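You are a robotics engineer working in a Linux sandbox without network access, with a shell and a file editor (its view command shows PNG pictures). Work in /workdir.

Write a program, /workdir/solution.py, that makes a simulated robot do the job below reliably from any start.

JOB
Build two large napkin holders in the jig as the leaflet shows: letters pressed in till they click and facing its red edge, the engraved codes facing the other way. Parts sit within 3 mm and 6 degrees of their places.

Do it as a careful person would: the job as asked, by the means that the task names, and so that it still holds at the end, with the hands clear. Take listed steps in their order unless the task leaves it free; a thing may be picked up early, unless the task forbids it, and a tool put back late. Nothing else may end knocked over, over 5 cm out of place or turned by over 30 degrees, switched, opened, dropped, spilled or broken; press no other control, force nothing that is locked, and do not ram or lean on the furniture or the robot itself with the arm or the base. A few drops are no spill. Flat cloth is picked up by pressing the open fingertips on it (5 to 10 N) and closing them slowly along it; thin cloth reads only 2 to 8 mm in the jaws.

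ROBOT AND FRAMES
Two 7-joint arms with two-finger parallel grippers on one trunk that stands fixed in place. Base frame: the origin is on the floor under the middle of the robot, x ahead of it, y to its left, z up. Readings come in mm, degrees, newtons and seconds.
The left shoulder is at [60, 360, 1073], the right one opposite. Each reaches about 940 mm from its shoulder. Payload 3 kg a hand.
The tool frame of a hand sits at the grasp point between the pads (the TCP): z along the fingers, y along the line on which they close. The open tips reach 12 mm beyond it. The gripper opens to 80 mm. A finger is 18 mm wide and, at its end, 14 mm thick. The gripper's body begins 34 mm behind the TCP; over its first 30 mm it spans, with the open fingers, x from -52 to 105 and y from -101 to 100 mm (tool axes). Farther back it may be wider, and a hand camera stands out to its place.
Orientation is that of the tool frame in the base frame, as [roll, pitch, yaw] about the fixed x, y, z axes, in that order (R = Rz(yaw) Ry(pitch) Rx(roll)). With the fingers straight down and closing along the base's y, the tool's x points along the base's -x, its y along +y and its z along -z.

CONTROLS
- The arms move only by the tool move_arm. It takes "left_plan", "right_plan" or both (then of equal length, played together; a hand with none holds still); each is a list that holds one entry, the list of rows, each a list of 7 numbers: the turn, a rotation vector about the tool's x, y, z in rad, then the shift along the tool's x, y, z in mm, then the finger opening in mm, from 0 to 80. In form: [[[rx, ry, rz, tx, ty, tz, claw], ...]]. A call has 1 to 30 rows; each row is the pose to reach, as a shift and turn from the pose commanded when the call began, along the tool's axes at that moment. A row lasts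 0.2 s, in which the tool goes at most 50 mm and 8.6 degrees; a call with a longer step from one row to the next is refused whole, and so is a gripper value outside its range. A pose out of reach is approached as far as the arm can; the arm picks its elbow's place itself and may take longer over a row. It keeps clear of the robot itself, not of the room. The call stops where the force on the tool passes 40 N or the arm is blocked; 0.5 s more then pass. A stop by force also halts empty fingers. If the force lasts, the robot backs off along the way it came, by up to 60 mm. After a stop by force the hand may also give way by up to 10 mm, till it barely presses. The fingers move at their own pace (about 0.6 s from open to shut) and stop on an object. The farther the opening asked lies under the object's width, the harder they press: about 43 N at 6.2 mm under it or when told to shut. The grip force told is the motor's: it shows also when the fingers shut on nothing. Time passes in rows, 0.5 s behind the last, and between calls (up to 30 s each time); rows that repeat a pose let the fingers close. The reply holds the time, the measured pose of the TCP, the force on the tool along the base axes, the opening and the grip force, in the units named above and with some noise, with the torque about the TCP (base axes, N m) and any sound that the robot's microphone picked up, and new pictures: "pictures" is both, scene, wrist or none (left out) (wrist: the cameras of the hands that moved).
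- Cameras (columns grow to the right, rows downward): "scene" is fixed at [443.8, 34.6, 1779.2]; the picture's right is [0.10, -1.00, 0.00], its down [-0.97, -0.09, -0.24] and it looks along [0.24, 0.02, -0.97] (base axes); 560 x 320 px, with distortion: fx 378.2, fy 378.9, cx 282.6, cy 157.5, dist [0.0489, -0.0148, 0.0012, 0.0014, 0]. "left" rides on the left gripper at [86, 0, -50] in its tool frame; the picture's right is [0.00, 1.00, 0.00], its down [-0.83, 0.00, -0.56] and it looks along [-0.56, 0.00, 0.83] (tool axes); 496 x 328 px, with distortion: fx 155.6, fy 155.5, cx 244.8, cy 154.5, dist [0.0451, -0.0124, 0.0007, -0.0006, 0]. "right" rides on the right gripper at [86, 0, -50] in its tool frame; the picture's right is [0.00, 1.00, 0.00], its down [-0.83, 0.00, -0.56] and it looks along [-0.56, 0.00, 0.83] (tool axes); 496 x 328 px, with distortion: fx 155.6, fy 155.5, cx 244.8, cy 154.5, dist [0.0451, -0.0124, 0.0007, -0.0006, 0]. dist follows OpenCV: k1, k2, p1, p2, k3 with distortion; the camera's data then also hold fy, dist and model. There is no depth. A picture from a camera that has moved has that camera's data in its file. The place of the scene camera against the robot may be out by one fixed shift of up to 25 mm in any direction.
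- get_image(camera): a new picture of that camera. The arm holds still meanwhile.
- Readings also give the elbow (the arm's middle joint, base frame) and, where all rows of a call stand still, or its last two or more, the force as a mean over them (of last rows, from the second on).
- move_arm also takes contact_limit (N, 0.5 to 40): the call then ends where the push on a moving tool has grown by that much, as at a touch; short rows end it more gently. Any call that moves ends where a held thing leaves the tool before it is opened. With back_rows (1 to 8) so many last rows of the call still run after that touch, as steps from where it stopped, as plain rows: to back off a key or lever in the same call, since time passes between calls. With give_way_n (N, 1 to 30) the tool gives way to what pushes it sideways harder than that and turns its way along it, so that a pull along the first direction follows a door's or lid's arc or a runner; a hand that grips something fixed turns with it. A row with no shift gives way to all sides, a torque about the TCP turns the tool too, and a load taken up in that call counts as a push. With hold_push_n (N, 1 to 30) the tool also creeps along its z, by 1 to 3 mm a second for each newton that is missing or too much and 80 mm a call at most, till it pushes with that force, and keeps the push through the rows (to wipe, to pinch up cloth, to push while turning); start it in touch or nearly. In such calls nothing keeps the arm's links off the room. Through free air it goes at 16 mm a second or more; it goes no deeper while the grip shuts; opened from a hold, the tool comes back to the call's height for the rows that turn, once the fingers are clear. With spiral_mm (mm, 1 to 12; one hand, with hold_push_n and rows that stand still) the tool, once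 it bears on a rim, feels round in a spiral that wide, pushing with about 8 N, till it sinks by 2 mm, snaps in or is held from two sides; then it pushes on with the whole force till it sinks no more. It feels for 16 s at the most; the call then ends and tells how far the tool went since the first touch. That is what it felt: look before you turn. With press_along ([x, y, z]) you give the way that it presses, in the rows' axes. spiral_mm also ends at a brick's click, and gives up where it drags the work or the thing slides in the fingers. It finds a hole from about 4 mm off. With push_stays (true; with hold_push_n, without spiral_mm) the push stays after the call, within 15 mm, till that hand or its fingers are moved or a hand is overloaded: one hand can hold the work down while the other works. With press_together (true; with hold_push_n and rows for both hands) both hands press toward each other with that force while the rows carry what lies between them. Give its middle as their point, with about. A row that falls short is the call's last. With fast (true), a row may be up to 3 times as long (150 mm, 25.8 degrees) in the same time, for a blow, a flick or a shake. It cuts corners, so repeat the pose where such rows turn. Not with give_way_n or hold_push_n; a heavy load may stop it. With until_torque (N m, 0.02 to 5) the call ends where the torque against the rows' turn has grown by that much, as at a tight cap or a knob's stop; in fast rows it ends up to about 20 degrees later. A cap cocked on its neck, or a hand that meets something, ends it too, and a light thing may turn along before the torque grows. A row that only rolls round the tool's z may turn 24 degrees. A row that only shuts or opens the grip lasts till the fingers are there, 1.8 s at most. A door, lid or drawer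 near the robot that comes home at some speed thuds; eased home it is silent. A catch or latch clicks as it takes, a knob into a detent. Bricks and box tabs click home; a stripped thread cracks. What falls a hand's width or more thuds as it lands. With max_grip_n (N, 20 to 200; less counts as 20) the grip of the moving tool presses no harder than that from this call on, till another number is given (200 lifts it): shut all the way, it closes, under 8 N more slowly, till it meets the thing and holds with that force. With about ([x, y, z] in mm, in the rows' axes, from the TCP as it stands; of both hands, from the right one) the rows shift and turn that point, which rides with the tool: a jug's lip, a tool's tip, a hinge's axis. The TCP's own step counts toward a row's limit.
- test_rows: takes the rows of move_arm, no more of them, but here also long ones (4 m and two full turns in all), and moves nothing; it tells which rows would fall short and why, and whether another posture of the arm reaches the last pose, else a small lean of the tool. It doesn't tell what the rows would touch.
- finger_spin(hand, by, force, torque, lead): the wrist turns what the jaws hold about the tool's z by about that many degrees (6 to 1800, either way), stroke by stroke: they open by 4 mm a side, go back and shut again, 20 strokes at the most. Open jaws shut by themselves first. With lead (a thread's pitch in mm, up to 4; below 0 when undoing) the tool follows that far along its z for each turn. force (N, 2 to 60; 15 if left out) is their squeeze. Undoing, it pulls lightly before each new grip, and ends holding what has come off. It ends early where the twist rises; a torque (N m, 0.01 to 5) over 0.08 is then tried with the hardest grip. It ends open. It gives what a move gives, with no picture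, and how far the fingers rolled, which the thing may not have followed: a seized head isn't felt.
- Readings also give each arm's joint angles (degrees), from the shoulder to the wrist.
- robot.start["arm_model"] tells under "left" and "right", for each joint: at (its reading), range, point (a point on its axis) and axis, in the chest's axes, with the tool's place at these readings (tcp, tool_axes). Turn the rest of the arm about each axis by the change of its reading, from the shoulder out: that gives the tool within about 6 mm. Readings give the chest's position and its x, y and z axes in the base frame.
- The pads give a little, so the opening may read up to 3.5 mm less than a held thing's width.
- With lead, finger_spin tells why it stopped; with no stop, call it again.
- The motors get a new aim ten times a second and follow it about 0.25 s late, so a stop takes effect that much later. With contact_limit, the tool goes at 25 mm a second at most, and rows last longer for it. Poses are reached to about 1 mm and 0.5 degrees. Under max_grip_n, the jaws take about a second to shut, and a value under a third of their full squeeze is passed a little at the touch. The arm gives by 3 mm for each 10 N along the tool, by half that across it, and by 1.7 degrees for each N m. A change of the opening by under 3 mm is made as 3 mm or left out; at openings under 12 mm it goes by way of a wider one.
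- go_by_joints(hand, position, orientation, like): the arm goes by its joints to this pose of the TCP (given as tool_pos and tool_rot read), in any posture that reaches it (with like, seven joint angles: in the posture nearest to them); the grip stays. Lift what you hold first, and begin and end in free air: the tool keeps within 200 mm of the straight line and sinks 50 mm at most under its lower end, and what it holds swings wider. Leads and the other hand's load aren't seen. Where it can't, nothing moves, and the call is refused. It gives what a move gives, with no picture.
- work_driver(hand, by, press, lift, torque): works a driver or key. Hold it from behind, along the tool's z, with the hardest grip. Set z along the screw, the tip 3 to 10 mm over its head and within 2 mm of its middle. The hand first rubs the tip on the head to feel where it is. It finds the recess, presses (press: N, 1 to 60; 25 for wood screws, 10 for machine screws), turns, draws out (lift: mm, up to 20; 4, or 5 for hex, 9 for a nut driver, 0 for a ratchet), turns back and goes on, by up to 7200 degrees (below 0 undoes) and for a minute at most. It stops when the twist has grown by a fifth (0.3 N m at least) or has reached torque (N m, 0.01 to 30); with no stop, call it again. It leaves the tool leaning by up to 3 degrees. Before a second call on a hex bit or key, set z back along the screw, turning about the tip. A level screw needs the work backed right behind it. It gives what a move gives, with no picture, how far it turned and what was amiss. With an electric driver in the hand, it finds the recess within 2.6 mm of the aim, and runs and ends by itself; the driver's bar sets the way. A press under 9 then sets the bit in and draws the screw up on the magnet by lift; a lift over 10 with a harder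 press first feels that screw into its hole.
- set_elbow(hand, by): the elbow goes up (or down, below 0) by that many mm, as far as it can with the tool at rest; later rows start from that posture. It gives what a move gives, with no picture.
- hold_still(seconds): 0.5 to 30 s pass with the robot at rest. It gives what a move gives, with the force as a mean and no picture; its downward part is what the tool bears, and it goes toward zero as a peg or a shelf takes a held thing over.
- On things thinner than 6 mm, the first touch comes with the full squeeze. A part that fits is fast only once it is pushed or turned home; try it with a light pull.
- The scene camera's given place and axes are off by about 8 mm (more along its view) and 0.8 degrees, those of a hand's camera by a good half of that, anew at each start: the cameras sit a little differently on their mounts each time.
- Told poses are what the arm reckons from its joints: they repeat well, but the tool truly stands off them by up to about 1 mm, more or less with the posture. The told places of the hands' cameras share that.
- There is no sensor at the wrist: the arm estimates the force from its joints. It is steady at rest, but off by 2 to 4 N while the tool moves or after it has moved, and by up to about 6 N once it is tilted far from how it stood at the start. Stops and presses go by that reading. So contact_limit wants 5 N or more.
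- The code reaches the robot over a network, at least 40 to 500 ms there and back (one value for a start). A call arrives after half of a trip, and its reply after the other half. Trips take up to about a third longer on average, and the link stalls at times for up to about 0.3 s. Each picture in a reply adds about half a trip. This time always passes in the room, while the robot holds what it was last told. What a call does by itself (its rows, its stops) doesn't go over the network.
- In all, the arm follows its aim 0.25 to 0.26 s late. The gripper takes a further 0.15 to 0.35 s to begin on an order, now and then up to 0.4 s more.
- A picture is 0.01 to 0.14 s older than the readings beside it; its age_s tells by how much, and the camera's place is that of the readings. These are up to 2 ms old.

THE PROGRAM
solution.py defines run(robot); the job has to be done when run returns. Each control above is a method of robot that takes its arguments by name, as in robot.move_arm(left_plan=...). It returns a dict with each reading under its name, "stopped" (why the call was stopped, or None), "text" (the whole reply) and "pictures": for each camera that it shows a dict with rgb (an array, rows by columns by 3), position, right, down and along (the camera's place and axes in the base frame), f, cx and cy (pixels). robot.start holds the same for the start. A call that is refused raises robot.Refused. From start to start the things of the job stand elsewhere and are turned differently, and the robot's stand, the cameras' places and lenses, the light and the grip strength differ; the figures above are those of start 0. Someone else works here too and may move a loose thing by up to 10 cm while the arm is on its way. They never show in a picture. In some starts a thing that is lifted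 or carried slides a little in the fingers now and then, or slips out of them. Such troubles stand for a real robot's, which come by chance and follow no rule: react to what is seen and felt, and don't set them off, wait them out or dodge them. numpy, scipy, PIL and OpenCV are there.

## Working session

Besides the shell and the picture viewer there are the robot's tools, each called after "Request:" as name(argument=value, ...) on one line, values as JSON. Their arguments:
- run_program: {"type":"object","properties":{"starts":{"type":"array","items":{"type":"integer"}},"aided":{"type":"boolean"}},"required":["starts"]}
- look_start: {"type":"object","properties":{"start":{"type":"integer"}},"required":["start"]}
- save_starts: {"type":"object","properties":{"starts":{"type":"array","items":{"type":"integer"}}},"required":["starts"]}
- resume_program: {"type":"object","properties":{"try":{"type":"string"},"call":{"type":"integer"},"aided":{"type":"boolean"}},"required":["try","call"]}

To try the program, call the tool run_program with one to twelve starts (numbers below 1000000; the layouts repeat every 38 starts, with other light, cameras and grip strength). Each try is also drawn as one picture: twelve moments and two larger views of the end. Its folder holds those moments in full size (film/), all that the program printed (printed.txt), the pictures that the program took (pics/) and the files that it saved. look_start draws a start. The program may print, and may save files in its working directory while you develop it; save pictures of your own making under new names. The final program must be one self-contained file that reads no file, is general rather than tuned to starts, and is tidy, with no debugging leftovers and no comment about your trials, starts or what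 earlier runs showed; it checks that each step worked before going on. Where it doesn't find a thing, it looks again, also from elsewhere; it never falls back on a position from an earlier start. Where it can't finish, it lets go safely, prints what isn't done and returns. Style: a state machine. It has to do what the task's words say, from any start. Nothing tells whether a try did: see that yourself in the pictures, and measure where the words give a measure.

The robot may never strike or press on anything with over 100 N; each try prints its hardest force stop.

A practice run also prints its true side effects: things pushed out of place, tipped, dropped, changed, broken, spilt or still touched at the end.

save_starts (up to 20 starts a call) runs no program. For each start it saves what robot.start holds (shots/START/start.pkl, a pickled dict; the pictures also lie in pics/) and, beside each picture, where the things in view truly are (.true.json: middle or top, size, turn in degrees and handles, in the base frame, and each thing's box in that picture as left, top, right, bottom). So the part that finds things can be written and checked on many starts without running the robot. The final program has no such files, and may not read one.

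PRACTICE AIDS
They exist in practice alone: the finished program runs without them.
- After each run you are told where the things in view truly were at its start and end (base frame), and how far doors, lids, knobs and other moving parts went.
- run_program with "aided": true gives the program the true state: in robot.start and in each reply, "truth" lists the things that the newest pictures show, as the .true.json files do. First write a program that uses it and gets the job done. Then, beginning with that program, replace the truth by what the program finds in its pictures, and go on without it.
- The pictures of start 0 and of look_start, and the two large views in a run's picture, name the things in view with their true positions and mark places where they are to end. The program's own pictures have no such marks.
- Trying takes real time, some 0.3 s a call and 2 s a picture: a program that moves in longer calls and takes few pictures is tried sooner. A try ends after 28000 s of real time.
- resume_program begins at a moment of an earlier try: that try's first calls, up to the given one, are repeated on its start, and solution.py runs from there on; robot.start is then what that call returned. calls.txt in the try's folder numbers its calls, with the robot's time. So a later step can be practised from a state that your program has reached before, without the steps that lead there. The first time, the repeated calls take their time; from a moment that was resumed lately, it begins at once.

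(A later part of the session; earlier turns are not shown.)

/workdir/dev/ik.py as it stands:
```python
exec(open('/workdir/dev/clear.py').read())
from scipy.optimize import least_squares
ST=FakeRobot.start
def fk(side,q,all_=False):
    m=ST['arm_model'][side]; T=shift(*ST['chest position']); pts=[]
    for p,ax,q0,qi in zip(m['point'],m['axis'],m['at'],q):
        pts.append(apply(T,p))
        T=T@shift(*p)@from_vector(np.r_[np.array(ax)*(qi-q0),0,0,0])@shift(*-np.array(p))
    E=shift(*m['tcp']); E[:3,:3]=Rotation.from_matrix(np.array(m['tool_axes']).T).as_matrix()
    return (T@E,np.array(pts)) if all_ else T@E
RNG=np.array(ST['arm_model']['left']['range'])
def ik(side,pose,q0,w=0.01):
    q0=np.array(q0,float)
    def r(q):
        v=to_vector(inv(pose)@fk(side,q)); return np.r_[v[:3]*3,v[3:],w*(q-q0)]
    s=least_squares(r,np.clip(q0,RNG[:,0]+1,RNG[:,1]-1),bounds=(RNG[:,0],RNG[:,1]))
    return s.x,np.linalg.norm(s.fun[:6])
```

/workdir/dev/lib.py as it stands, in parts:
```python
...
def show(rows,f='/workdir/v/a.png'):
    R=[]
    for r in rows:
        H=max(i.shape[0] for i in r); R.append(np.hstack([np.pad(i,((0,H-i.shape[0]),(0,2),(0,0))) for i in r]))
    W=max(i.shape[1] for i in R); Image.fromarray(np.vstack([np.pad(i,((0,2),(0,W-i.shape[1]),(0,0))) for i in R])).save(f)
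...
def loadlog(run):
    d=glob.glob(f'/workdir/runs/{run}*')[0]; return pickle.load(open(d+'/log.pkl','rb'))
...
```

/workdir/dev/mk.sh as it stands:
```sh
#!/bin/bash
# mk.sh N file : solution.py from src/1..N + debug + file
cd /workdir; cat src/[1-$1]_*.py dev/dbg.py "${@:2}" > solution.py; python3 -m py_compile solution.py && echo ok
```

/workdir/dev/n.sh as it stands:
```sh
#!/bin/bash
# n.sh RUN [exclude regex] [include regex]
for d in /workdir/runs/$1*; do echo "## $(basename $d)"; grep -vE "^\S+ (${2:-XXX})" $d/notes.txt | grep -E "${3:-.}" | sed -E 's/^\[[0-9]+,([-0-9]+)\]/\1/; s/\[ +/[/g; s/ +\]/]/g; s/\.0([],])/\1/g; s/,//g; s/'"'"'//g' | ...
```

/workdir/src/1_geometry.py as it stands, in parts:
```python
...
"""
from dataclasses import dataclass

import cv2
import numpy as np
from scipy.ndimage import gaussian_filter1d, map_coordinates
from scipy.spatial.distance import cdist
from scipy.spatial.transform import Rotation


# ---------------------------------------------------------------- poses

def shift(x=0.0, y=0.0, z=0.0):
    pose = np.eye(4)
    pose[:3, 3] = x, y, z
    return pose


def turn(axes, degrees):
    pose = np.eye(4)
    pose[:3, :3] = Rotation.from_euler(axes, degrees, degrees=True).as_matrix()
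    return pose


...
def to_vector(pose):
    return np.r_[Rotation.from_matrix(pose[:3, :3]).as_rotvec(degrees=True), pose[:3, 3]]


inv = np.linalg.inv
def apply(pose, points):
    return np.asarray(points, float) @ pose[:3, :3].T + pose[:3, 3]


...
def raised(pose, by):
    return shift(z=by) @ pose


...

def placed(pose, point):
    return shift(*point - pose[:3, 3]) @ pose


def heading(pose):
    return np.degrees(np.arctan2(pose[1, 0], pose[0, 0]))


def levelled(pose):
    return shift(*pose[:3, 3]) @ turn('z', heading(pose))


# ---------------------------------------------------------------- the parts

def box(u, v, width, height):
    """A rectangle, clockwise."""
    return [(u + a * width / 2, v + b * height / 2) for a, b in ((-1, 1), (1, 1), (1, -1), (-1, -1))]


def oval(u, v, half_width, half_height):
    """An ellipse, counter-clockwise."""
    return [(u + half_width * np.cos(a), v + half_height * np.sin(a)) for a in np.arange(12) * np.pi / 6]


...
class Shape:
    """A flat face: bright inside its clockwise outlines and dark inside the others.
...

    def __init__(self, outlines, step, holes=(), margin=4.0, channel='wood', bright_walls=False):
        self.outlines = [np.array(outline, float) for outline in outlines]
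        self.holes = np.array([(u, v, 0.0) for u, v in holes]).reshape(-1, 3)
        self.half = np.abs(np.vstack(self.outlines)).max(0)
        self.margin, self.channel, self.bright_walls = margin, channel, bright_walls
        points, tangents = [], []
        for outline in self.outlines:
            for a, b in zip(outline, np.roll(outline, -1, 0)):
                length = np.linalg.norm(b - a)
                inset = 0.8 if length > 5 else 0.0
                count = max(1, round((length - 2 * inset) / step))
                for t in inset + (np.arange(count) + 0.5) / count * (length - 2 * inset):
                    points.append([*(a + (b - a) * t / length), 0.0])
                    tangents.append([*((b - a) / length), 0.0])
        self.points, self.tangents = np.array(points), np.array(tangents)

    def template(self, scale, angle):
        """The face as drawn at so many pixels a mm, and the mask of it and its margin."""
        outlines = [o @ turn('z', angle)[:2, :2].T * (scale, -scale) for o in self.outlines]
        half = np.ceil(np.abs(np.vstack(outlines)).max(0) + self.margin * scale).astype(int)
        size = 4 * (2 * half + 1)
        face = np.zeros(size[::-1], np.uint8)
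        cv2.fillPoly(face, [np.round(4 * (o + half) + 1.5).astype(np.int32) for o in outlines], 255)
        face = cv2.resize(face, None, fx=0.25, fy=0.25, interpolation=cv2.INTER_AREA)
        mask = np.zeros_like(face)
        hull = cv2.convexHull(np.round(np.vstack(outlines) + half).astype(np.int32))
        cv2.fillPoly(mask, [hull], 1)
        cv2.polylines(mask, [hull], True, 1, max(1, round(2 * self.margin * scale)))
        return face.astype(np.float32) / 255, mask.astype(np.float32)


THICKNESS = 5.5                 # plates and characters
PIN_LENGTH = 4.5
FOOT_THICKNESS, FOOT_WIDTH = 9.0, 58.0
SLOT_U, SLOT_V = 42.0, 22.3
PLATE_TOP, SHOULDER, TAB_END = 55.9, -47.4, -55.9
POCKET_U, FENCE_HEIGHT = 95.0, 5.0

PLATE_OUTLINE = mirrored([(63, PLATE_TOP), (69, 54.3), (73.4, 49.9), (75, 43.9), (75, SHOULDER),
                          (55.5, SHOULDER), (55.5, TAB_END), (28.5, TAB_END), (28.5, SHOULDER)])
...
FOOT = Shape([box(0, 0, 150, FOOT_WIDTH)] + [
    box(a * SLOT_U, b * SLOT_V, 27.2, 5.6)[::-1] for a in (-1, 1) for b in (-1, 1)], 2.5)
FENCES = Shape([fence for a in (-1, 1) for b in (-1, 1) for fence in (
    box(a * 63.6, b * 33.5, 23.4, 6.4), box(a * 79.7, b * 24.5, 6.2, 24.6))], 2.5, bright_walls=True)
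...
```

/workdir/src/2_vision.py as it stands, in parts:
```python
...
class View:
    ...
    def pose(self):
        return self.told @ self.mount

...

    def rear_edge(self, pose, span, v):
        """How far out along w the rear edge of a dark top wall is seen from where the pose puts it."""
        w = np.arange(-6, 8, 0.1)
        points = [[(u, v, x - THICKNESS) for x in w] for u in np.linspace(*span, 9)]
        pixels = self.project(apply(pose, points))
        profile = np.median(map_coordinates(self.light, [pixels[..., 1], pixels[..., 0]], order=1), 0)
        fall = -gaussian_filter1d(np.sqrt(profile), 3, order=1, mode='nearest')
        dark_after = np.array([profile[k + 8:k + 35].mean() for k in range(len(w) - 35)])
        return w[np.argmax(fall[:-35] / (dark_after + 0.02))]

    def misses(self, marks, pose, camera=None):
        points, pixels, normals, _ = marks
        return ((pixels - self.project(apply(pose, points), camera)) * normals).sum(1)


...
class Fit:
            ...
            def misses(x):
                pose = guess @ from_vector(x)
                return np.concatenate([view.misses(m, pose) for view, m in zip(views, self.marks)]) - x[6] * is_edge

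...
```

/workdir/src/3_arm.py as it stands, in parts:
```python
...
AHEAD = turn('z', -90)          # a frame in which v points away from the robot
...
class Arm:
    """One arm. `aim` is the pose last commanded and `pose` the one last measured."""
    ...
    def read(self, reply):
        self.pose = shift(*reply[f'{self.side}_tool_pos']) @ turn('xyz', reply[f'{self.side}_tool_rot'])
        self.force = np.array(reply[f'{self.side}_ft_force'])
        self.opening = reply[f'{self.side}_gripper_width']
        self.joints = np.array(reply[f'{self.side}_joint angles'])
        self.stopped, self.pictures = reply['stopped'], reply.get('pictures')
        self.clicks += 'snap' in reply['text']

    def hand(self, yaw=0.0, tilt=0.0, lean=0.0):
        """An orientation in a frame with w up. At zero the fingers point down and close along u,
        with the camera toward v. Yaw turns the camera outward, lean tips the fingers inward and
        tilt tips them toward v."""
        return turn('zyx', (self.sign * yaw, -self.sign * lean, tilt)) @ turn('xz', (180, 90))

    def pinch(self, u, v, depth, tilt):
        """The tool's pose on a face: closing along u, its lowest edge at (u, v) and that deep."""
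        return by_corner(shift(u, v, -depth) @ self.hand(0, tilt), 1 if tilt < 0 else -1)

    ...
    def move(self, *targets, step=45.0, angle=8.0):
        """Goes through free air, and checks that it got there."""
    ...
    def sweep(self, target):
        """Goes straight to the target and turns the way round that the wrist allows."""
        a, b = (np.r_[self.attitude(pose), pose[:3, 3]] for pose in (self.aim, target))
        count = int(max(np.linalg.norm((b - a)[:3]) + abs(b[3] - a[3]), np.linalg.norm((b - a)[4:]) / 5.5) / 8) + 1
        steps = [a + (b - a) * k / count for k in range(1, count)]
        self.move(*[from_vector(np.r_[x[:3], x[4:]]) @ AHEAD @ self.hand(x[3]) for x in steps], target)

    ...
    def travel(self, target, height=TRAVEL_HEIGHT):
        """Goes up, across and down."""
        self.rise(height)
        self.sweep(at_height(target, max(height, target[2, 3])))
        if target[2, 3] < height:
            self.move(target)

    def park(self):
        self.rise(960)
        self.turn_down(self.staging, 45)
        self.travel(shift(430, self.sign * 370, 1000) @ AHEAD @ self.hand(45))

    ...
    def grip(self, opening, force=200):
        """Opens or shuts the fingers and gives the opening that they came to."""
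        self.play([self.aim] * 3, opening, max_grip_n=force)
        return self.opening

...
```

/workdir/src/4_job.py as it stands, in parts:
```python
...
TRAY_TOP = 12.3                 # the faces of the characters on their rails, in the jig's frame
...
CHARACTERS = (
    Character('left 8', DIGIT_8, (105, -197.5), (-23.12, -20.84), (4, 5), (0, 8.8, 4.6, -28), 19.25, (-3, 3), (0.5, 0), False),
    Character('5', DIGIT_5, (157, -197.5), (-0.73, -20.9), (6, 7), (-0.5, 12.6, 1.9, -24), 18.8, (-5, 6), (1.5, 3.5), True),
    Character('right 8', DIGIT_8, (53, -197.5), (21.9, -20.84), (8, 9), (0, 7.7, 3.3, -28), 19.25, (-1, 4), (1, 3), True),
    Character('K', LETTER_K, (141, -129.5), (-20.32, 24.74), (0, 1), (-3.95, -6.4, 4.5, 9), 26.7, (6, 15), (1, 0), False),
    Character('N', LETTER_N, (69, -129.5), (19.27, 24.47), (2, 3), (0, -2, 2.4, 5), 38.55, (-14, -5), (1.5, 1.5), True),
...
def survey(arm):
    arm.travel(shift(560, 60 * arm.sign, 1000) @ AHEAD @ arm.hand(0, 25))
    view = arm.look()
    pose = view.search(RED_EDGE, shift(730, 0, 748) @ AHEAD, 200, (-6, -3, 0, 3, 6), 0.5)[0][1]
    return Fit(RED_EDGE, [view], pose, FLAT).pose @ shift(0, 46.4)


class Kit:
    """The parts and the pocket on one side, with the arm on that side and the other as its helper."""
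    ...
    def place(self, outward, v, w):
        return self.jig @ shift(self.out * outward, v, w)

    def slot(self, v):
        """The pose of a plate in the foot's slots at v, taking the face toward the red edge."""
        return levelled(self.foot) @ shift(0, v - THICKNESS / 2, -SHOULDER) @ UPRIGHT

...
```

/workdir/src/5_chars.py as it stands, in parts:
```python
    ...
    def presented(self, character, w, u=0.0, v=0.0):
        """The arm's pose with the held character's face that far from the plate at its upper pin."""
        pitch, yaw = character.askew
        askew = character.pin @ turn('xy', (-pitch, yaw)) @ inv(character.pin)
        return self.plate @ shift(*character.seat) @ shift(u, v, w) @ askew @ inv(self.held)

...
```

```bash
cd /workdir; cp -r src src_old_0200; python3 - <<'E'
import re
p='src/1_geometry.py'; s=open(p).read()
s=s.replace('''from dataclasses import dataclass

import cv2
import numpy as np
from scipy.ndimage import gaussian_filter1d, map_coordinates
from scipy.spatial.distance import cdist
''','''from dataclasses import dataclass
from enum import Enum, auto
from functools import cached_property
from itertools import product

import cv2
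import numpy as np
from scipy.ndimage import gaussian_filter1d, map_coordinates
from scipy.spatial import cKDTree
from scipy.spatial.distance import cdist
''')
s=s.replace('''def placed(pose, point):
    return shift(*point - pose[:3, 3]) @ pose
''','''def placed(pose, point):
    return shift(*point - pose[:3, 3]) @ pose


def unit(vector):
    return vector / (np.linalg.norm(vector, axis=-1, keepdims=True) + 1e-12)


def angle_between(a, b):
    return np.degrees(np.arccos(np.clip(unit(a) @ unit(b), -1, 1)))
''')
s=s.replace('''# ---------------------------------------------------------------- the parts

''','''# ---------------------------------------------------------------- the parts

THICKNESS = 5.5                 # plates and characters
PIN_LENGTH = 4.5
FOOT_THICKNESS, FOOT_WIDTH = 9.0, 58.0
SLOT_U, SLOT_V, TAB_WIDTH = 42.0, 22.3, 27.0
PLATE_TOP, SHOULDER, TAB_END = 55.9, -47.4, -55.9
POCKET_U, FENCE_HEIGHT = 95.0, 5.0


''')
s=s.replace('''THICKNESS = 5.5                 # plates and characters
PIN_LENGTH = 4.5
FOOT_THICKNESS, FOOT_WIDTH = 9.0, 58.0
SLOT_U, SLOT_V = 42.0, 22.3
PLATE_TOP, SHOULDER, TAB_END = 55.9, -47.4, -55.9
POCKET_U, FENCE_HEIGHT = 95.0, 5.0

PLATE_OUTLINE''','PLATE_OUTLINE')
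s=s.replace('''    def __init__(self, outlines, step, holes=(), margin=4.0, channel='wood', bright_walls=False):''','''    def __init__(self, outlines, step, holes=(), margin=4.0, channel='wood', bright_walls=False, thickness=THICKNESS):''')
s=s.replace('''        self.margin, self.channel, self.bright_walls = margin, channel, bright_walls
''','''        self.step, self.margin, self.channel, self.bright_walls = step, margin, channel, bright_walls
        self.thickness = thickness
        self.flip = shift(0, 0, -thickness) @ turn('y', 180)        # from the face's frame to the back's, and back
''')
s=s.replace('''    def template(self, scale, angle):''','''    @cached_property
    def back(self):
        """The shape as seen from behind."""
        return Shape([outline[::-1] * (-1, 1) for outline in self.outlines], self.step, self.holes[:, :2] * (-1, 1), thickness=self.thickness)

    def template(self, scale, angle):''')
s=s.replace("[::-1] for a in (-1, 1) for b in (-1, 1)], 2.5)\nFENCES","[::-1] for a in (-1, 1) for b in (-1, 1)], 2.5, thickness=FOOT_THICKNESS)\nFENCES")
open(p,'w').write(s)
p='src/2_vision.py'; s=open(p).read()
a=s.index('    def rear_edge('); b=s.index('    def misses(self, marks')
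s=s[:a]+s[b:]
open(p,'w').write(s)
E
cat > dev/x7.py <<'E'
def main(robot):
    L,R=Arm(robot,'left'),Arm(robot,'right')
    for a in (L,R): a.park(); a.grip(80)
    jig=survey(L)
    def rows(a,poses): return [[[float(x) for x in (*np.radians(v[:3]),*v[3:],80)] for v in [to_vector(inv(a.aim)@p) for p in poses]]]
    for poses in ([raised(L.aim,-50)],[raised(L.aim,-50),shift(900)@L.aim,L.aim],[L.aim@turn('z',a) for a in (60,120,170)]):
        r=robot.r.test_rows(left_plan=rows(L,poses)); print({k:v for k,v in r.items() if not k.startswith(('left_','right_','chest'))})
    for a in (L,R):
        k=Kit(a,R if a is L else L,jig); k.foot=raised(k.pocket,9); k.plate=k.slot(-SLOT_V)
        for c in (CHARACTERS[0],CHARACTERS[2],CHARACTERS[3],CHARACTERS[4]):
            k.held=inv(a.pinch(*c.pinch))
            a.travel(raised(k.place(*c.tray,TRAY_TOP),30)@inv(k.held),830); q0=a.joints
            W=[k.place(100,-160,w)@turn('z',a.sign*h)@a.hand(0,t) for w,h,t in ((52,35,15),(57,35,60))]
            t=robot.t
            a.move(*W,k.presented(c,70)); q1=a.joints; t=robot.t-t
            a.move(k.presented(c,40)); 
            a.move(k.presented(c,70),*W[::-1]); 
            print(a.side,c.name,q0.round(),q1.round(),a.joints.round(),'%.1f'%t)
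        a.park()
        # inward
        for yaw in (-30,0,45,90,135,180,210):
            a.travel(k.place(60,-140,200)@a.hand(yaw,0,0))
            try: a.sweep(k.place(20,-140,190)@a.hand(yaw,0,90)); print('in',yaw,a.joints.round())
            except Failed as e: print('in',yaw,'FAIL',a.joints.round())
            a.sweep(k.place(60,-140,200)@a.hand(yaw,0,0))
        a.park()
E
dev/mk.sh 5 dev/x7.py
```

```text
ok
```

Request:
run_program(starts=[5,17], aided=true)

```text
start 5: the program ran to its end; ended at 280 s after 119 calls; force stops 0; side effects: none; picture: runs/068_start5/film.png
truly, at the start (base frame, mm): large slotted foot middle [505.0, 420.0, 758.0], turned -90.0 degrees; large engraved plate middle [595.0, 420.0, 804.0], turned -90.0 degrees; large drilled plate middle [728.0, 420.0, 797.0], turned -90.0 degrees; large slotted foot middle [505.0, -210.0, 758.0], turned -90.0 degrees; large engraved plate middle [595.0, -210.0, 804.0], turned -90.0 degrees; large drilled plate middle [727.0, -210.0, 797.0], turned -90.0 degrees; large letter k middle [576.0, 246.0, 755.0], turned -90.0 degrees; large letter n middle [576.0, 174.0, 755.0], turned -90.0 degrees; large digit eight middle [508.0, 210.0, 755.0], turned -90.0 degrees; large digit five middle [508.0, 262.0, 755.0], turned -90.0 degrees; large digit eight middle [508.0, 158.0, 755.0], turned -90.0 degrees; large letter k middle [576.0, -36.0, 755.0], turned -90.0 degrees; large letter n middle [576.0, 36.0, 755.0], turned -90.0 degrees; large digit eight middle [508.0, 52.0, 755.0], turned -90.0 degrees; large digit five middle [508.0, -52.0, 755.0], turned -90.0 degrees; large digit eight middle [508.0, 0.0, 755.0], turned -90.0 degrees
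truly, at the end (base frame, mm): large slotted foot middle [505.0, 420.0, 758.0], turned -90.0 degrees; large engraved plate middle [598.0, 422.0, 804.0], turned -90.0 degrees; large drilled plate middle [728.0, 420.0, 797.0], turned -90.0 degrees; large slotted foot middle [505.0, -210.0, 758.0], turned -90.0 degrees; large engraved plate middle [595.0, -210.0, 804.0], turned -90.0 degrees; large drilled plate middle [727.0, -210.0, 797.0], turned -90.0 degrees; large letter k middle [576.0, 246.0, 755.0], turned -90.0 degrees; large letter n middle [576.0, 174.0, 755.0], turned -90.0 degrees; large digit eight middle [508.0, 210.0, 755.0], turned -90.0 degrees; large digit five middle [508.0, 262.0, 755.0], turned -90.0 degrees; large digit eight middle [508.0, 158.0, 755.0], turned -90.0 degrees; large letter k middle [576.0, -36.0, 755.0], turned -90.0 degrees; large letter n middle [576.0, 36.0, 755.0], turned -90.0 degrees; large digit eight middle [508.0, 52.0, 755.0], turned -90.0 degrees; large digit five middle [508.0, -52.0, 755.0], turned -90.0 degrees; large digit eight middle [508.0, 0.0, 755.0], turned -90.0 degrees
etter k', 'centre': [576.0, -36.0, 755.0], 'size': [34.0, 52.0, 10.0], 'yaw': -90.0, 'tilt': 0, 'foot_top_z': [750.0, 761.0]}, {'name': 'large letter n', 'centre': [576.0, 36.0, 755.0], 'size': [39.0, 52.0, 10.0], 'yaw': -90.0, 'tilt': 0, 'foot_top_z': [750.0, 760.0]}, {'name': 'large digit eight', 'centre': [508.0, 52.0, 755.0], 'size': [20.0, 28.0, 10.0], 'yaw': -90.0, 'tilt': 0, 'foot_top_z': [750.0, 760.0]}, {'name': 'large digit five', 'centre': [508.0, -52.0, 755.0], 'size': [20.0, 27.0, 10.0], 'yaw': -90.0, 'tilt': 0, 'foot_top_z': [750.0, 760.0]}, {'name': 'large digit eight', 'centre': [508.0, 0.0, 755.0], 'size': [20.0, 28.0, 10.0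], 'yaw': -90.0, 'tilt': 0, 'foot_top_z': [750.0, 760.0]}], 'pictures': {}}
left left 8 [   0.   30.   15.  119.   -1.   59. -164.] [  33.   31.  -15.  132. -160.   42.    1.] [ 12.  23.   2. 135. -48.  17. -85.] 5.0
left right 8 [  -9.   35.   30.  116.   -8.   60. -154.] [  52.   36.  -28.  127. -148.   36.    4.] [ 22.  23.  -7. 136. -41.  14. -90.] 4.4
left K [  -4.   26.   12.  134.  -28.   13. -147.] [  98.   84.  -58.  133. -123.   50.   44.] [ 28.  24. -12. 137. -34.  12. -95.] 4.5
left N [   6.   28.   11.  128.  -19.   21. -147.] [  92.   66.  -55.  132. -128.   54.   30.] [ 28.  24. -12. 137. -35.  13. -94.] 4.5
in -30 FAIL [ -73.   99.   76.  132.  -19.   29. -209.]
in 0 [ -73.   99.   76.  132.   -7.   29. -190.]
in 45 [ -70.   88.   76.  131.   13.   30. -159.]
in 90 [ -65.   73.   74.  129.   39.   37. -132.]
in 135 [-57.  54.  64. 127.  61.  51. -99.]
in 180 [-48.  43.  54. 126.  72.  61. -59.]
in 210 [-42.  39.  48. 125.  76.  66. -30.]
right left 8 [  25.   42.   10.   97.   10.   65. -152.] [100.  88. -74. 110. -53. -15. -37.] [ 54.  36. -16. 115. -12.  28. -93.] 4.4
right right 8 [  30.   47.    9.   89.   11.   68. -148.] [102.  97. -76. 119. -36. -29. -48.] [ 61.  37. -22. 115.  -4.  27. -98.] 4.4
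right K [  40.   35.   -7.  116.   -2.   22. -143.] [111.  99. -72. 108. -75.  22.  -1.] [ 50.  35. -11. 114. -17.  28. -90.] 4.5
right N [  33.   40.    5.  103.  -11.   33. -134.] [110.  93. -71. 112. -97.  21.  16.] [ 49.  35. -11. 114. -18.  29. -89.] 4.4
in -30 FAIL [ -38.   98.   79.  119.  -15.    7. -208.]
in 0 [ -37.   98.   81.  118.   12.    9. -204.]
in 45 [ -36.   90.   80.  116.   38.   13. -177.]
in 90 [ -28.   66.   68.  111.   77.   32. -153.]
in 135 [ -15.   48.   49.  111.   93.   50. -110.]
in 180 [ -5.  41.  37. 111. 100.  58. -64.]
in 210 [  0.  39.  31. 111. 103.  62. -33.]
ALL DONE

start 17: the program ran to its end; ended at 273 s after 119 calls; force stops 0; side effects: none; picture: runs/068_start17/film.png
truly, at the start (base frame, mm): large slotted foot middle [655.0, 370.0, 758.0], turned -90.0 degrees; large engraved plate middle [745.0, 370.0, 804.0], turned -90.0 degrees; large drilled plate middle [878.0, 370.0, 797.0], turned -90.0 degrees; large slotted foot middle [655.0, -260.0, 758.0], turned -90.0 degrees; large engraved plate middle [745.0, -260.0, 804.0], turned -90.0 degrees; large drilled plate middle [878.0, -260.0, 797.0], turned -90.0 degrees; large letter k middle [726.0, 196.0, 755.0], turned -90.0 degrees; large letter n middle [726.0, 124.0, 755.0], turned -90.0 degrees; large digit eight middle [658.0, 160.0, 755.0], turned -90.0 degrees; large digit five middle [658.0, 212.0, 755.0], turned -90.0 degrees; large digit eight middle [658.0, 108.0, 755.0], turned -90.0 degrees; large letter k middle [726.0, -86.0, 755.0], turned -90.0 degrees; large letter n middle [726.0, -14.0, 755.0], turned -90.0 degrees; large digit eight middle [658.0, 2.0, 755.0], turned -90.0 degrees; large digit five middle [658.0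, -102.0, 755.0], turned -90.0 degrees; large digit eight middle [658.0, -50.0, 755.0], turned -90.0 degrees
truly, at the end (base frame, mm): large slotted foot middle [655.0, 370.0, 758.0], turned -90.0 degrees; large engraved plate middle [745.0, 370.0, 804.0], turned -90.0 degrees; large drilled plate middle [878.0, 370.0, 797.0], turned -90.0 degrees; large slotted foot middle [655.0, -260.0, 758.0], turned -90.0 degrees; large engraved plate middle [745.0, -260.0, 804.0], turned -90.0 degrees; large drilled plate middle [878.0, -260.0, 797.0], turned -90.0 degrees; large letter k middle [726.0, 196.0, 755.0], turned -90.0 degrees; large letter n middle [726.0, 124.0, 755.0], turned -90.0 degrees; large digit eight middle [658.0, 160.0, 755.0], turned -90.0 degrees; large digit five middle [658.0, 212.0, 755.0], turned -90.0 degrees; large digit eight middle [658.0, 108.0, 755.0], turned -90.0 degrees; large letter k middle [726.0, -86.0, 755.0], turned -90.0 degrees; large letter n middle [726.0, -14.0, 755.0], turned -90.0 degrees; large digit eight middle [658.0, 2.0, 755.0], turned -90.0 degrees; large digit five middle [658.0, -102.0, 755.0], turned -90.0 degrees; large digit eight middle [658.0, -50.0, 755.0], turned -90.0 degrees
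.0], 'size': [34.0, 52.0, 10.0], 'yaw': -90.0, 'tilt': 0, 'foot_top_z': [750.0, 761.0]}, {'name': 'large letter n', 'centre': [726.0, -14.0, 755.0], 'size': [39.0, 52.0, 10.0], 'yaw': -90.0, 'tilt': 0, 'foot_top_z': [750.0, 760.0]}, {'name': 'large digit eight', 'centre': [658.0, 2.0, 755.0], 'size': [20.0, 28.0, 10.0], 'yaw': -90.0, 'tilt': 0, 'foot_top_z': [750.0, 760.0]}, {'name': 'large digit five', 'centre': [658.0, -102.0, 755.0], 'size': [20.0, 27.0, 10.0], 'yaw': -90.0, 'tilt': 0, 'foot_top_z': [750.0, 760.0]}, {'name': 'large digit eight', 'centre': [658.0, -50.0, 755.0], 'size': [20.0, 28.0, 10.0], 'yaw': -90.0, 'tilt': 0, 'foot_top_z': [750.0, 760.0]}], 'pictures': {}}
left left 8 [   8.   53.   11.   77.   -1.   78. -163.] [  23.   47.   -7.   99. -151.   27.  -12.] [  4.  42.  16. 104. -43.  33. -94.] 5.1
left right 8 [  -3.   62.   35.   71.  -20.   82. -150.] [  33.   50.  -14.   95. -137.   25.  -18.] [  6.  41.  13. 104. -40.  32. -96.] 4.4
left K [ -10.   46.   25.  100.  -37.   33. -143.] [  53.   57.  -33.  108. -143.   67.   11.] [ 10.  41.   9. 104. -37.  31. -98.] 4.4
left N [  -1.   51.   24.   89.  -31.   42. -143.] [  60.   59.  -38.  104. -136.   56.    8.] [  12.   40.    7.  104.  -33.   30. -100.] 4.2
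in -30 FAIL [ -48.   99.   83.   99.  -15.   38. -208.]
in 0 [ -47.   97.   81.   98.    2.   38. -194.]
in 45 [ -45.   88.   76.   97.   18.   40. -158.]
in 90 [ -42.   78.   70.   96.   34.   44. -121.]
in 135 [-36.  68.  60.  94.  50.  51. -84.]
in 180 [-30.  60.  50.  93.  62.  58. -44.]
in 210 [-24.  56.  42.  93.  70.  63. -16.]
right left 8 [  20.   62.    6.   60.    6.   84. -158.] [ 75.  88. -69.  92. -32. -16. -66.] [  41.   48.  -15.   93.   -6.   34. -109.] 4.3
right right 8 [  25.   70.    6.   44.    7.   91. -153.] [ 74.  92. -73.  97. -27. -27. -69.] [  46.   49.  -20.   93.    2.   34. -114.] 4.3
right K [  29.   48.   -6.   91.    2.   33. -156.] [ 86.  99. -74.  87. -91.  24.   9.] [  29.   47.   -2.   92.  -21.   36. -100.] 4.6
right N [  18.   56.   14.   75.  -19.   46. -142.] [  82.   85.  -65.   93. -116.   31.   20.] [  29.   47.   -1.   92.  -22.   36. -100.] 4.4
in -30 FAIL [ -33.   98.   84.   92.  -13.   30. -209.]
in 0 [ -32.   99.   83.   90.    3.   31. -193.]
in 45 [ -30.   90.   77.   90.   21.   33. -159.]
in 90 [ -27.   81.   70.   88.   38.   38. -123.]
in 135 [-23.  72.  62.  87.  53.  43. -84.]
in 180 [-17.  64.  51.  85.  66.  51. -44.]
in 210 [-12.  60.  42.  85.  74.  56. -16.]
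ALL DONE
```

```bash
cd /workdir; grep -A3 -m1 "test_rows\|'text'" runs/068_start5/printed.txt | cut -c1-700 | sed "s/'truth'.*//" | head -5; grep -m6 go_by runs/067_start6/calls.txt | cut -c1-200; grep -B1 -A1 go_by runs/067_start6/calls.txt | sed -n 40,52p | cut -c1-120
cat > dev/q7.py <<'E'
exec(open('/workdir/dev/ik.py').read())
np.set_printoptions(precision=0,suppress=True,linewidth=200)
H=hand(30)[::5]
A=np.array((10,30,10,115,0,55,-150.)); B=np.array((30,30,-5,125,-135,40,-20.))
for steps in ([(0,10,0),(0.5,55,30),(1,80,0)],[(0,10,0),(0.35,45,30),(0.7,70,25),(1,80,0)],[(0.15,25,30),(0.6,65,30),(1,85,0)]):
  print(steps)
  for F,cy in [(505,105),(505,-105),(655,55),(655,-55),(605,-105)]:
    jig=shift(F+200.5,cy,748)@AHEAD; Q=[];P=[]
    for s,t,h in steps:
        p=jig@shift(-100,-150,62)@turn('z',h)@L.hand(0,t); q,e=ik('left',p,A+(B-A)*s,0.003); Q.append(q); P.append(p)
    T=[fk('left',a+(b-a)*t) for a,b in zip(Q,Q[1:]) for t in np.linspace(0,1,11)]
    tcp=np.array([apply(inv(jig),t[:3,3]) for t in T])-(-100,-150,62); pts=np.vstack([apply(inv(jig)@t,H) for t in T])
    low=pts[pts[:,2]<118]
    print(F,cy,*Q,'tcp',tcp.min(0),tcp.max(0),'low',low.min(0),low.max(0)[:2])
E
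python3 dev/q7.py
```

```text
{'stopped': None, 'text': 'every row is in reach', 'every row is in reach': '', 
{'stopped': None, 'text': 'left hand would fall short: row 2, 3 (row 2: the arm is stretched; short by 574.0 mm and 0.0 degrees; another posture of the arm reaches the last pose)', 'left hand would fall short': 'row 2, 3 (row 2: the arm is stretched; short by 574.0 mm and 0.0 degrees; another posture of the arm reaches the last pose)', 
{'stopped': None, 'text': 'left hand would fall short: row 2, 3 (row 2: joint 7 at its end (1 is at the shoulder); short by 0.0 mm and 8.0 degrees; another posture of the arm reaches the last pose)', 'left hand would fall short': 'row 2, 3 (row 2: joint 7 at its end (1 is at the shoulder); short by 0.0 mm and 8.0 degrees; another posture of the arm reaches the last pose)', 
left left 8 [   0.   30.   15.  119.   -1.   59. -164.] [  33.   31.  -15.  132. -160.   42.    1.] [ 12.  23.   2. 135. -48.  17. -85.] 5.0
2 4.9 s go_by_joints
6 12.9 s go_by_joints
82 138.1 s go_by_joints
153 253.9 s go_by_joints
169 283.4 s go_by_joints
203 335.9 s go_by_joints
--
264 436.7 s move_arm
265 441.9 s go_by_joints
266 444.3 s move_arm
--
282 469.6 s move_arm
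283 474.2 s go_by_joints
284 476.1 s move_arm
--
317 529.8 s move_arm
318 533.3 s go_by_joints
319 534.9 s move_arm
--
[(0, 10, 0), (0.5, 55, 30), (1, 80, 0)]
505 105 [  16.   22.   -0.  139.  -15.   10. -149.] [  21.   24.    5.  136. -109.   48.  -24.] [  33.   30.   -6.  145. -152.   74.    0.] tcp [-20. -49. -27.] [11.  4.  0.] low [-209. -414.   13.] [ 38. -78.]
505 -105 [  35.   32.    2.  118.  -18.   23. -128.] [ 41.  38.   7. 112. -83.  57. -37.] [  46.   39.    2.  123. -128.   69.  -15.] tcp [-13. -30. -24.] [1. 6. 0.] low [-204. -414.   17.] [ 38. -87.]
655 55 [  14.   40.    4.  104.  -12.   27. -153.] [ 24.  41.   0. 106. -98.  42. -42.] [  29.   42.   -6.  116. -152.   58.   -7.] tcp [-17. -19. -16.] [1. 4. 0.] low [-207. -414.   18.] [  38. -118.]
655 -55 [  23.   46.    3.   93.  -13.   33. -144.] [ 33.  47.   1.  94. -85.  48. -49.] [  35.   47.   -3.  105. -140.   56.  -16.] tcp [-13. -15. -16.] [-0.  6.  1.] low [-204. -414.   18.] [  38. -118.]
605 -105 [  29.   43.    3.   98.  -14.   31. -137.] [ 38.  46.   3.  96. -82.  53. -47.] [  41.   46.   -1.  108. -133.   60.  -19.] tcp [-12. -19. -19.] [-0.  7.  1.] low [-204. -414.   18.] [  38. -118.]
[(0, 10, 0), (0.35, 45, 30), (0.7, 70, 25), (1, 80, 0)]
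505 105 [  16.   22.   -0.  139.  -15.   10. -149.] [  16.   23.    7.  135. -104.   37.  -33.] [  30.   28.    2.  138. -118.   63.  -14.] [  33.   30.   -6.  145. -152.   74.    0.] tcp [ -7. -33. -16.] [12.  5.  1.] low [-202. -414.   18.] [ 37. -87.]
505 -105 [  35.   32.    2.  118.  -18.   23. -128.] [ 39.  35.   5. 113. -76.  48. -45.] [ 45.  41.   6. 113. -96.  69. -29.] [  46.   39.    2.  123. -128.   69.  -15.] tcp [ -6. -20. -14.] [1. 6. 3.] low [-201. -414.   18.] [  37. -112.]
655 55 [  14.   40.    4.  104.  -12.   27. -153.] [ 23.  40.  -3. 105. -85.  32. -54.] [  28.   43.   -1.  108. -115.   54.  -28.] [  29.   42.   -6.  116. -152.   58.   -7.] tcp [-8. -7. -8.] [0. 5. 3.] low [-201. -414.   18.] [  37. -112.]
655 -55 [  23.   46.    3.   93.  -13.   33. -144.] [ 33.  46.  -3.  94. -71.  39. -60.] [  35.   49.    1.   96. -103.   58.  -36.] [  35.   47.   -3.  105. -140.   56.  -16.] tcp [-7. -6. -7.] [0. 5. 4.] low [-201. -414.   18.] [  37. -112.]
605 -105 [  29.   43.    3.   98.  -14.   31. -137.] [ 38.  45.  -0.  97. -70.  44. -56.] [ 40.  48.   3.  98. -98.  63. -36.] [  41.   46.   -1.  108. -133.   60.  -19.] tcp [ -7. -11. -10.] [0. 6. 4.] low [-201. -414.   18.] [  37. -112.]
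[(0.15, 25, 30), (0.6, 65, 30), (1, 85, 0)]
505 105 [ 23.  23.  -7. 135. -71.  16. -66.] [  27.   27.    3.  136. -111.   59.  -18.] [  35.   33.   -7.  145. -150.   81.    2.] tcp [-18. -21. -22.] [0. 6. 0.] low [-205. -413.   14.] [ 41. -99.]
505 -105 [ 42.  33.  -4. 115. -46.  31. -71.] [ 44.  40.   6. 111. -88.  67. -32.] [  48.   41.    1.  123. -129.   75.  -13.] tcp [-14. -14. -19.] [0. 7. 2.] low [-202. -413.   14.] [ 41. -99.]
655 55 [ 29.  40. -11. 107. -35.  21. -98.] [  27.   42.   -1.  107. -105.   51.  -33.] [  31.   44.   -7.  116. -152.   65.   -5.] tcp [-13. -25. -23.] [0. 6. 2.] low [-204. -413.   14.] [ 41. -99.]
655 -55 [ 34.  46.  -7.  94. -33.  32. -93.] [ 35.  49.   1.  94. -93.  56. -41.] [  37.   48.   -4.  105. -141.   62.  -14.] tcp [-12. -15. -18.] [-0.  7.  3.] low [-202. -413.   14.] [ 41. -99.]
605 -105 [ 39.  44.  -6.  98. -36.  33. -86.] [ 41.  49.   3.  96. -90.  61. -40.] [  42.   47.   -2.  108. -135.   66.  -16.] tcp [-12. -15. -18.] [-0.  8.  3.] low [-202. -413.   14.] [ 41. -99.]
```

```bash
cd /workdir; W=150 dev/n.sh 067_start6 XXX 'front|standing|^.{0,12} plate .* foot|engraved' | head -20; W=150 dev/n.sh 067_start22 XXX 'front' ; python3 - <<'E'
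exec(open('/workdir/dev/lib.py').read())
for r in ('067_start6','067_start22'):
    Lg=loadlog(r)
    print([(t['name'][6:10],t['centre'],t['tilt']) for t in Lg[-1]['truth'] if 'plate' in t['name']])
Lg=loadlog('067_start6')
idx=[i for i,l in enumerate(Lg)][-10:]
show([[np.array(Image.fromarray(Lg[i]['cam']['rgb'])) for i in idx[a:a+3]] for a in (0,3)])
E
```

```text
## 067_start6
42 plate [-0.38 0.08 -0.27 -0.01 0.11 0.2] 0.51 10 foot [-0.86 0.37 -0.66 0.3 0.12 0.03] 0.97
43 standing [-0.51 0.29 -0.76 -0.27 -0.02 -0.02] 0.60 10
49 plate [0.16 0.31 0.3 -0.28 0.07 0.01] 0.52 9 foot [0.3 -1.66 0.97 0.6 0.04 -0.11] 0.95
50 standing [-0.08 -1.49 -1.53 -0.06 -0.21 -0.06] 0.54 8
122 == engraved0
124 engraved [-0.06 0.72 -0.53 0.43 0.12 -0.09] 0.71
126 front [-0.91 0.6 2.1 3.8 -0.08 -0.33] 0.74 rear [-0.3 0.02 -0.28 0.13 -0.03 0.43] 0.60
127 front [-0.8 0.68 3.36 3.71 0.22 -0.22] 0.75 rear [-1.07 0.6 -0.19 -0.26 -0.01 0.17] 0.80
127 == engraved1
129 engraved [-0.42 -0.02 -1.53 0.23 -0.02 -0.1] 0.64
131 front [0.37 1.3 0.39 -1.08 0.56 -0.15] 0.83 rear [0.07 -0. -0. 0. -0. 0.4] 0.38
132 front [0.07 0.98 0.46 -1.39 0.42 -0.19] 0.82 rear [-0.09 -0.81 -0.31 -0.54 -0.03 -0.37] 0.83
## 067_start22
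129 front [1. 0.06 -0.48 -0.41 -0.24 -0.26] 0.88 rear [0.07 0.01 1.18 -0.02 0.13 0.68] 0.56
130 front [1.14 -0.05 -0.82 -0.28 -0.21 -0.26] 0.90 rear [1.49 -0. 0.1 -0.19 0.02 -0.18] 0.95
134 front [-1.36 -0.16 -2.84 0.51 1.03 -0.45] 0.86 rear [-0.49 -0.01 0. 0. 0. 0.41] 0.45
135 front [-1.61 0.41 -1.67 -0.03 0.49 -0.66] 0.92 rear [-2.02 2.56 1.33 1.51 -0.14 0.05] 0.80
[('engr', [877.0, 51.0, 806.0], 90), ('dril', [833.0, -140.0, 805.0], 90), ('engr', [877.0, -140.0, 806.0], 90), ('dril', [829.0, 51.0, 806.0], 94)]
[('engr', [777.0, 150.0, 806.0], 90), ('dril', [733.0, -41.0, 805.0], 90), ('engr', [777.0, -41.0, 806.0], 90), ('dril', [733.0, 151.0, 805.0], 90)]
```

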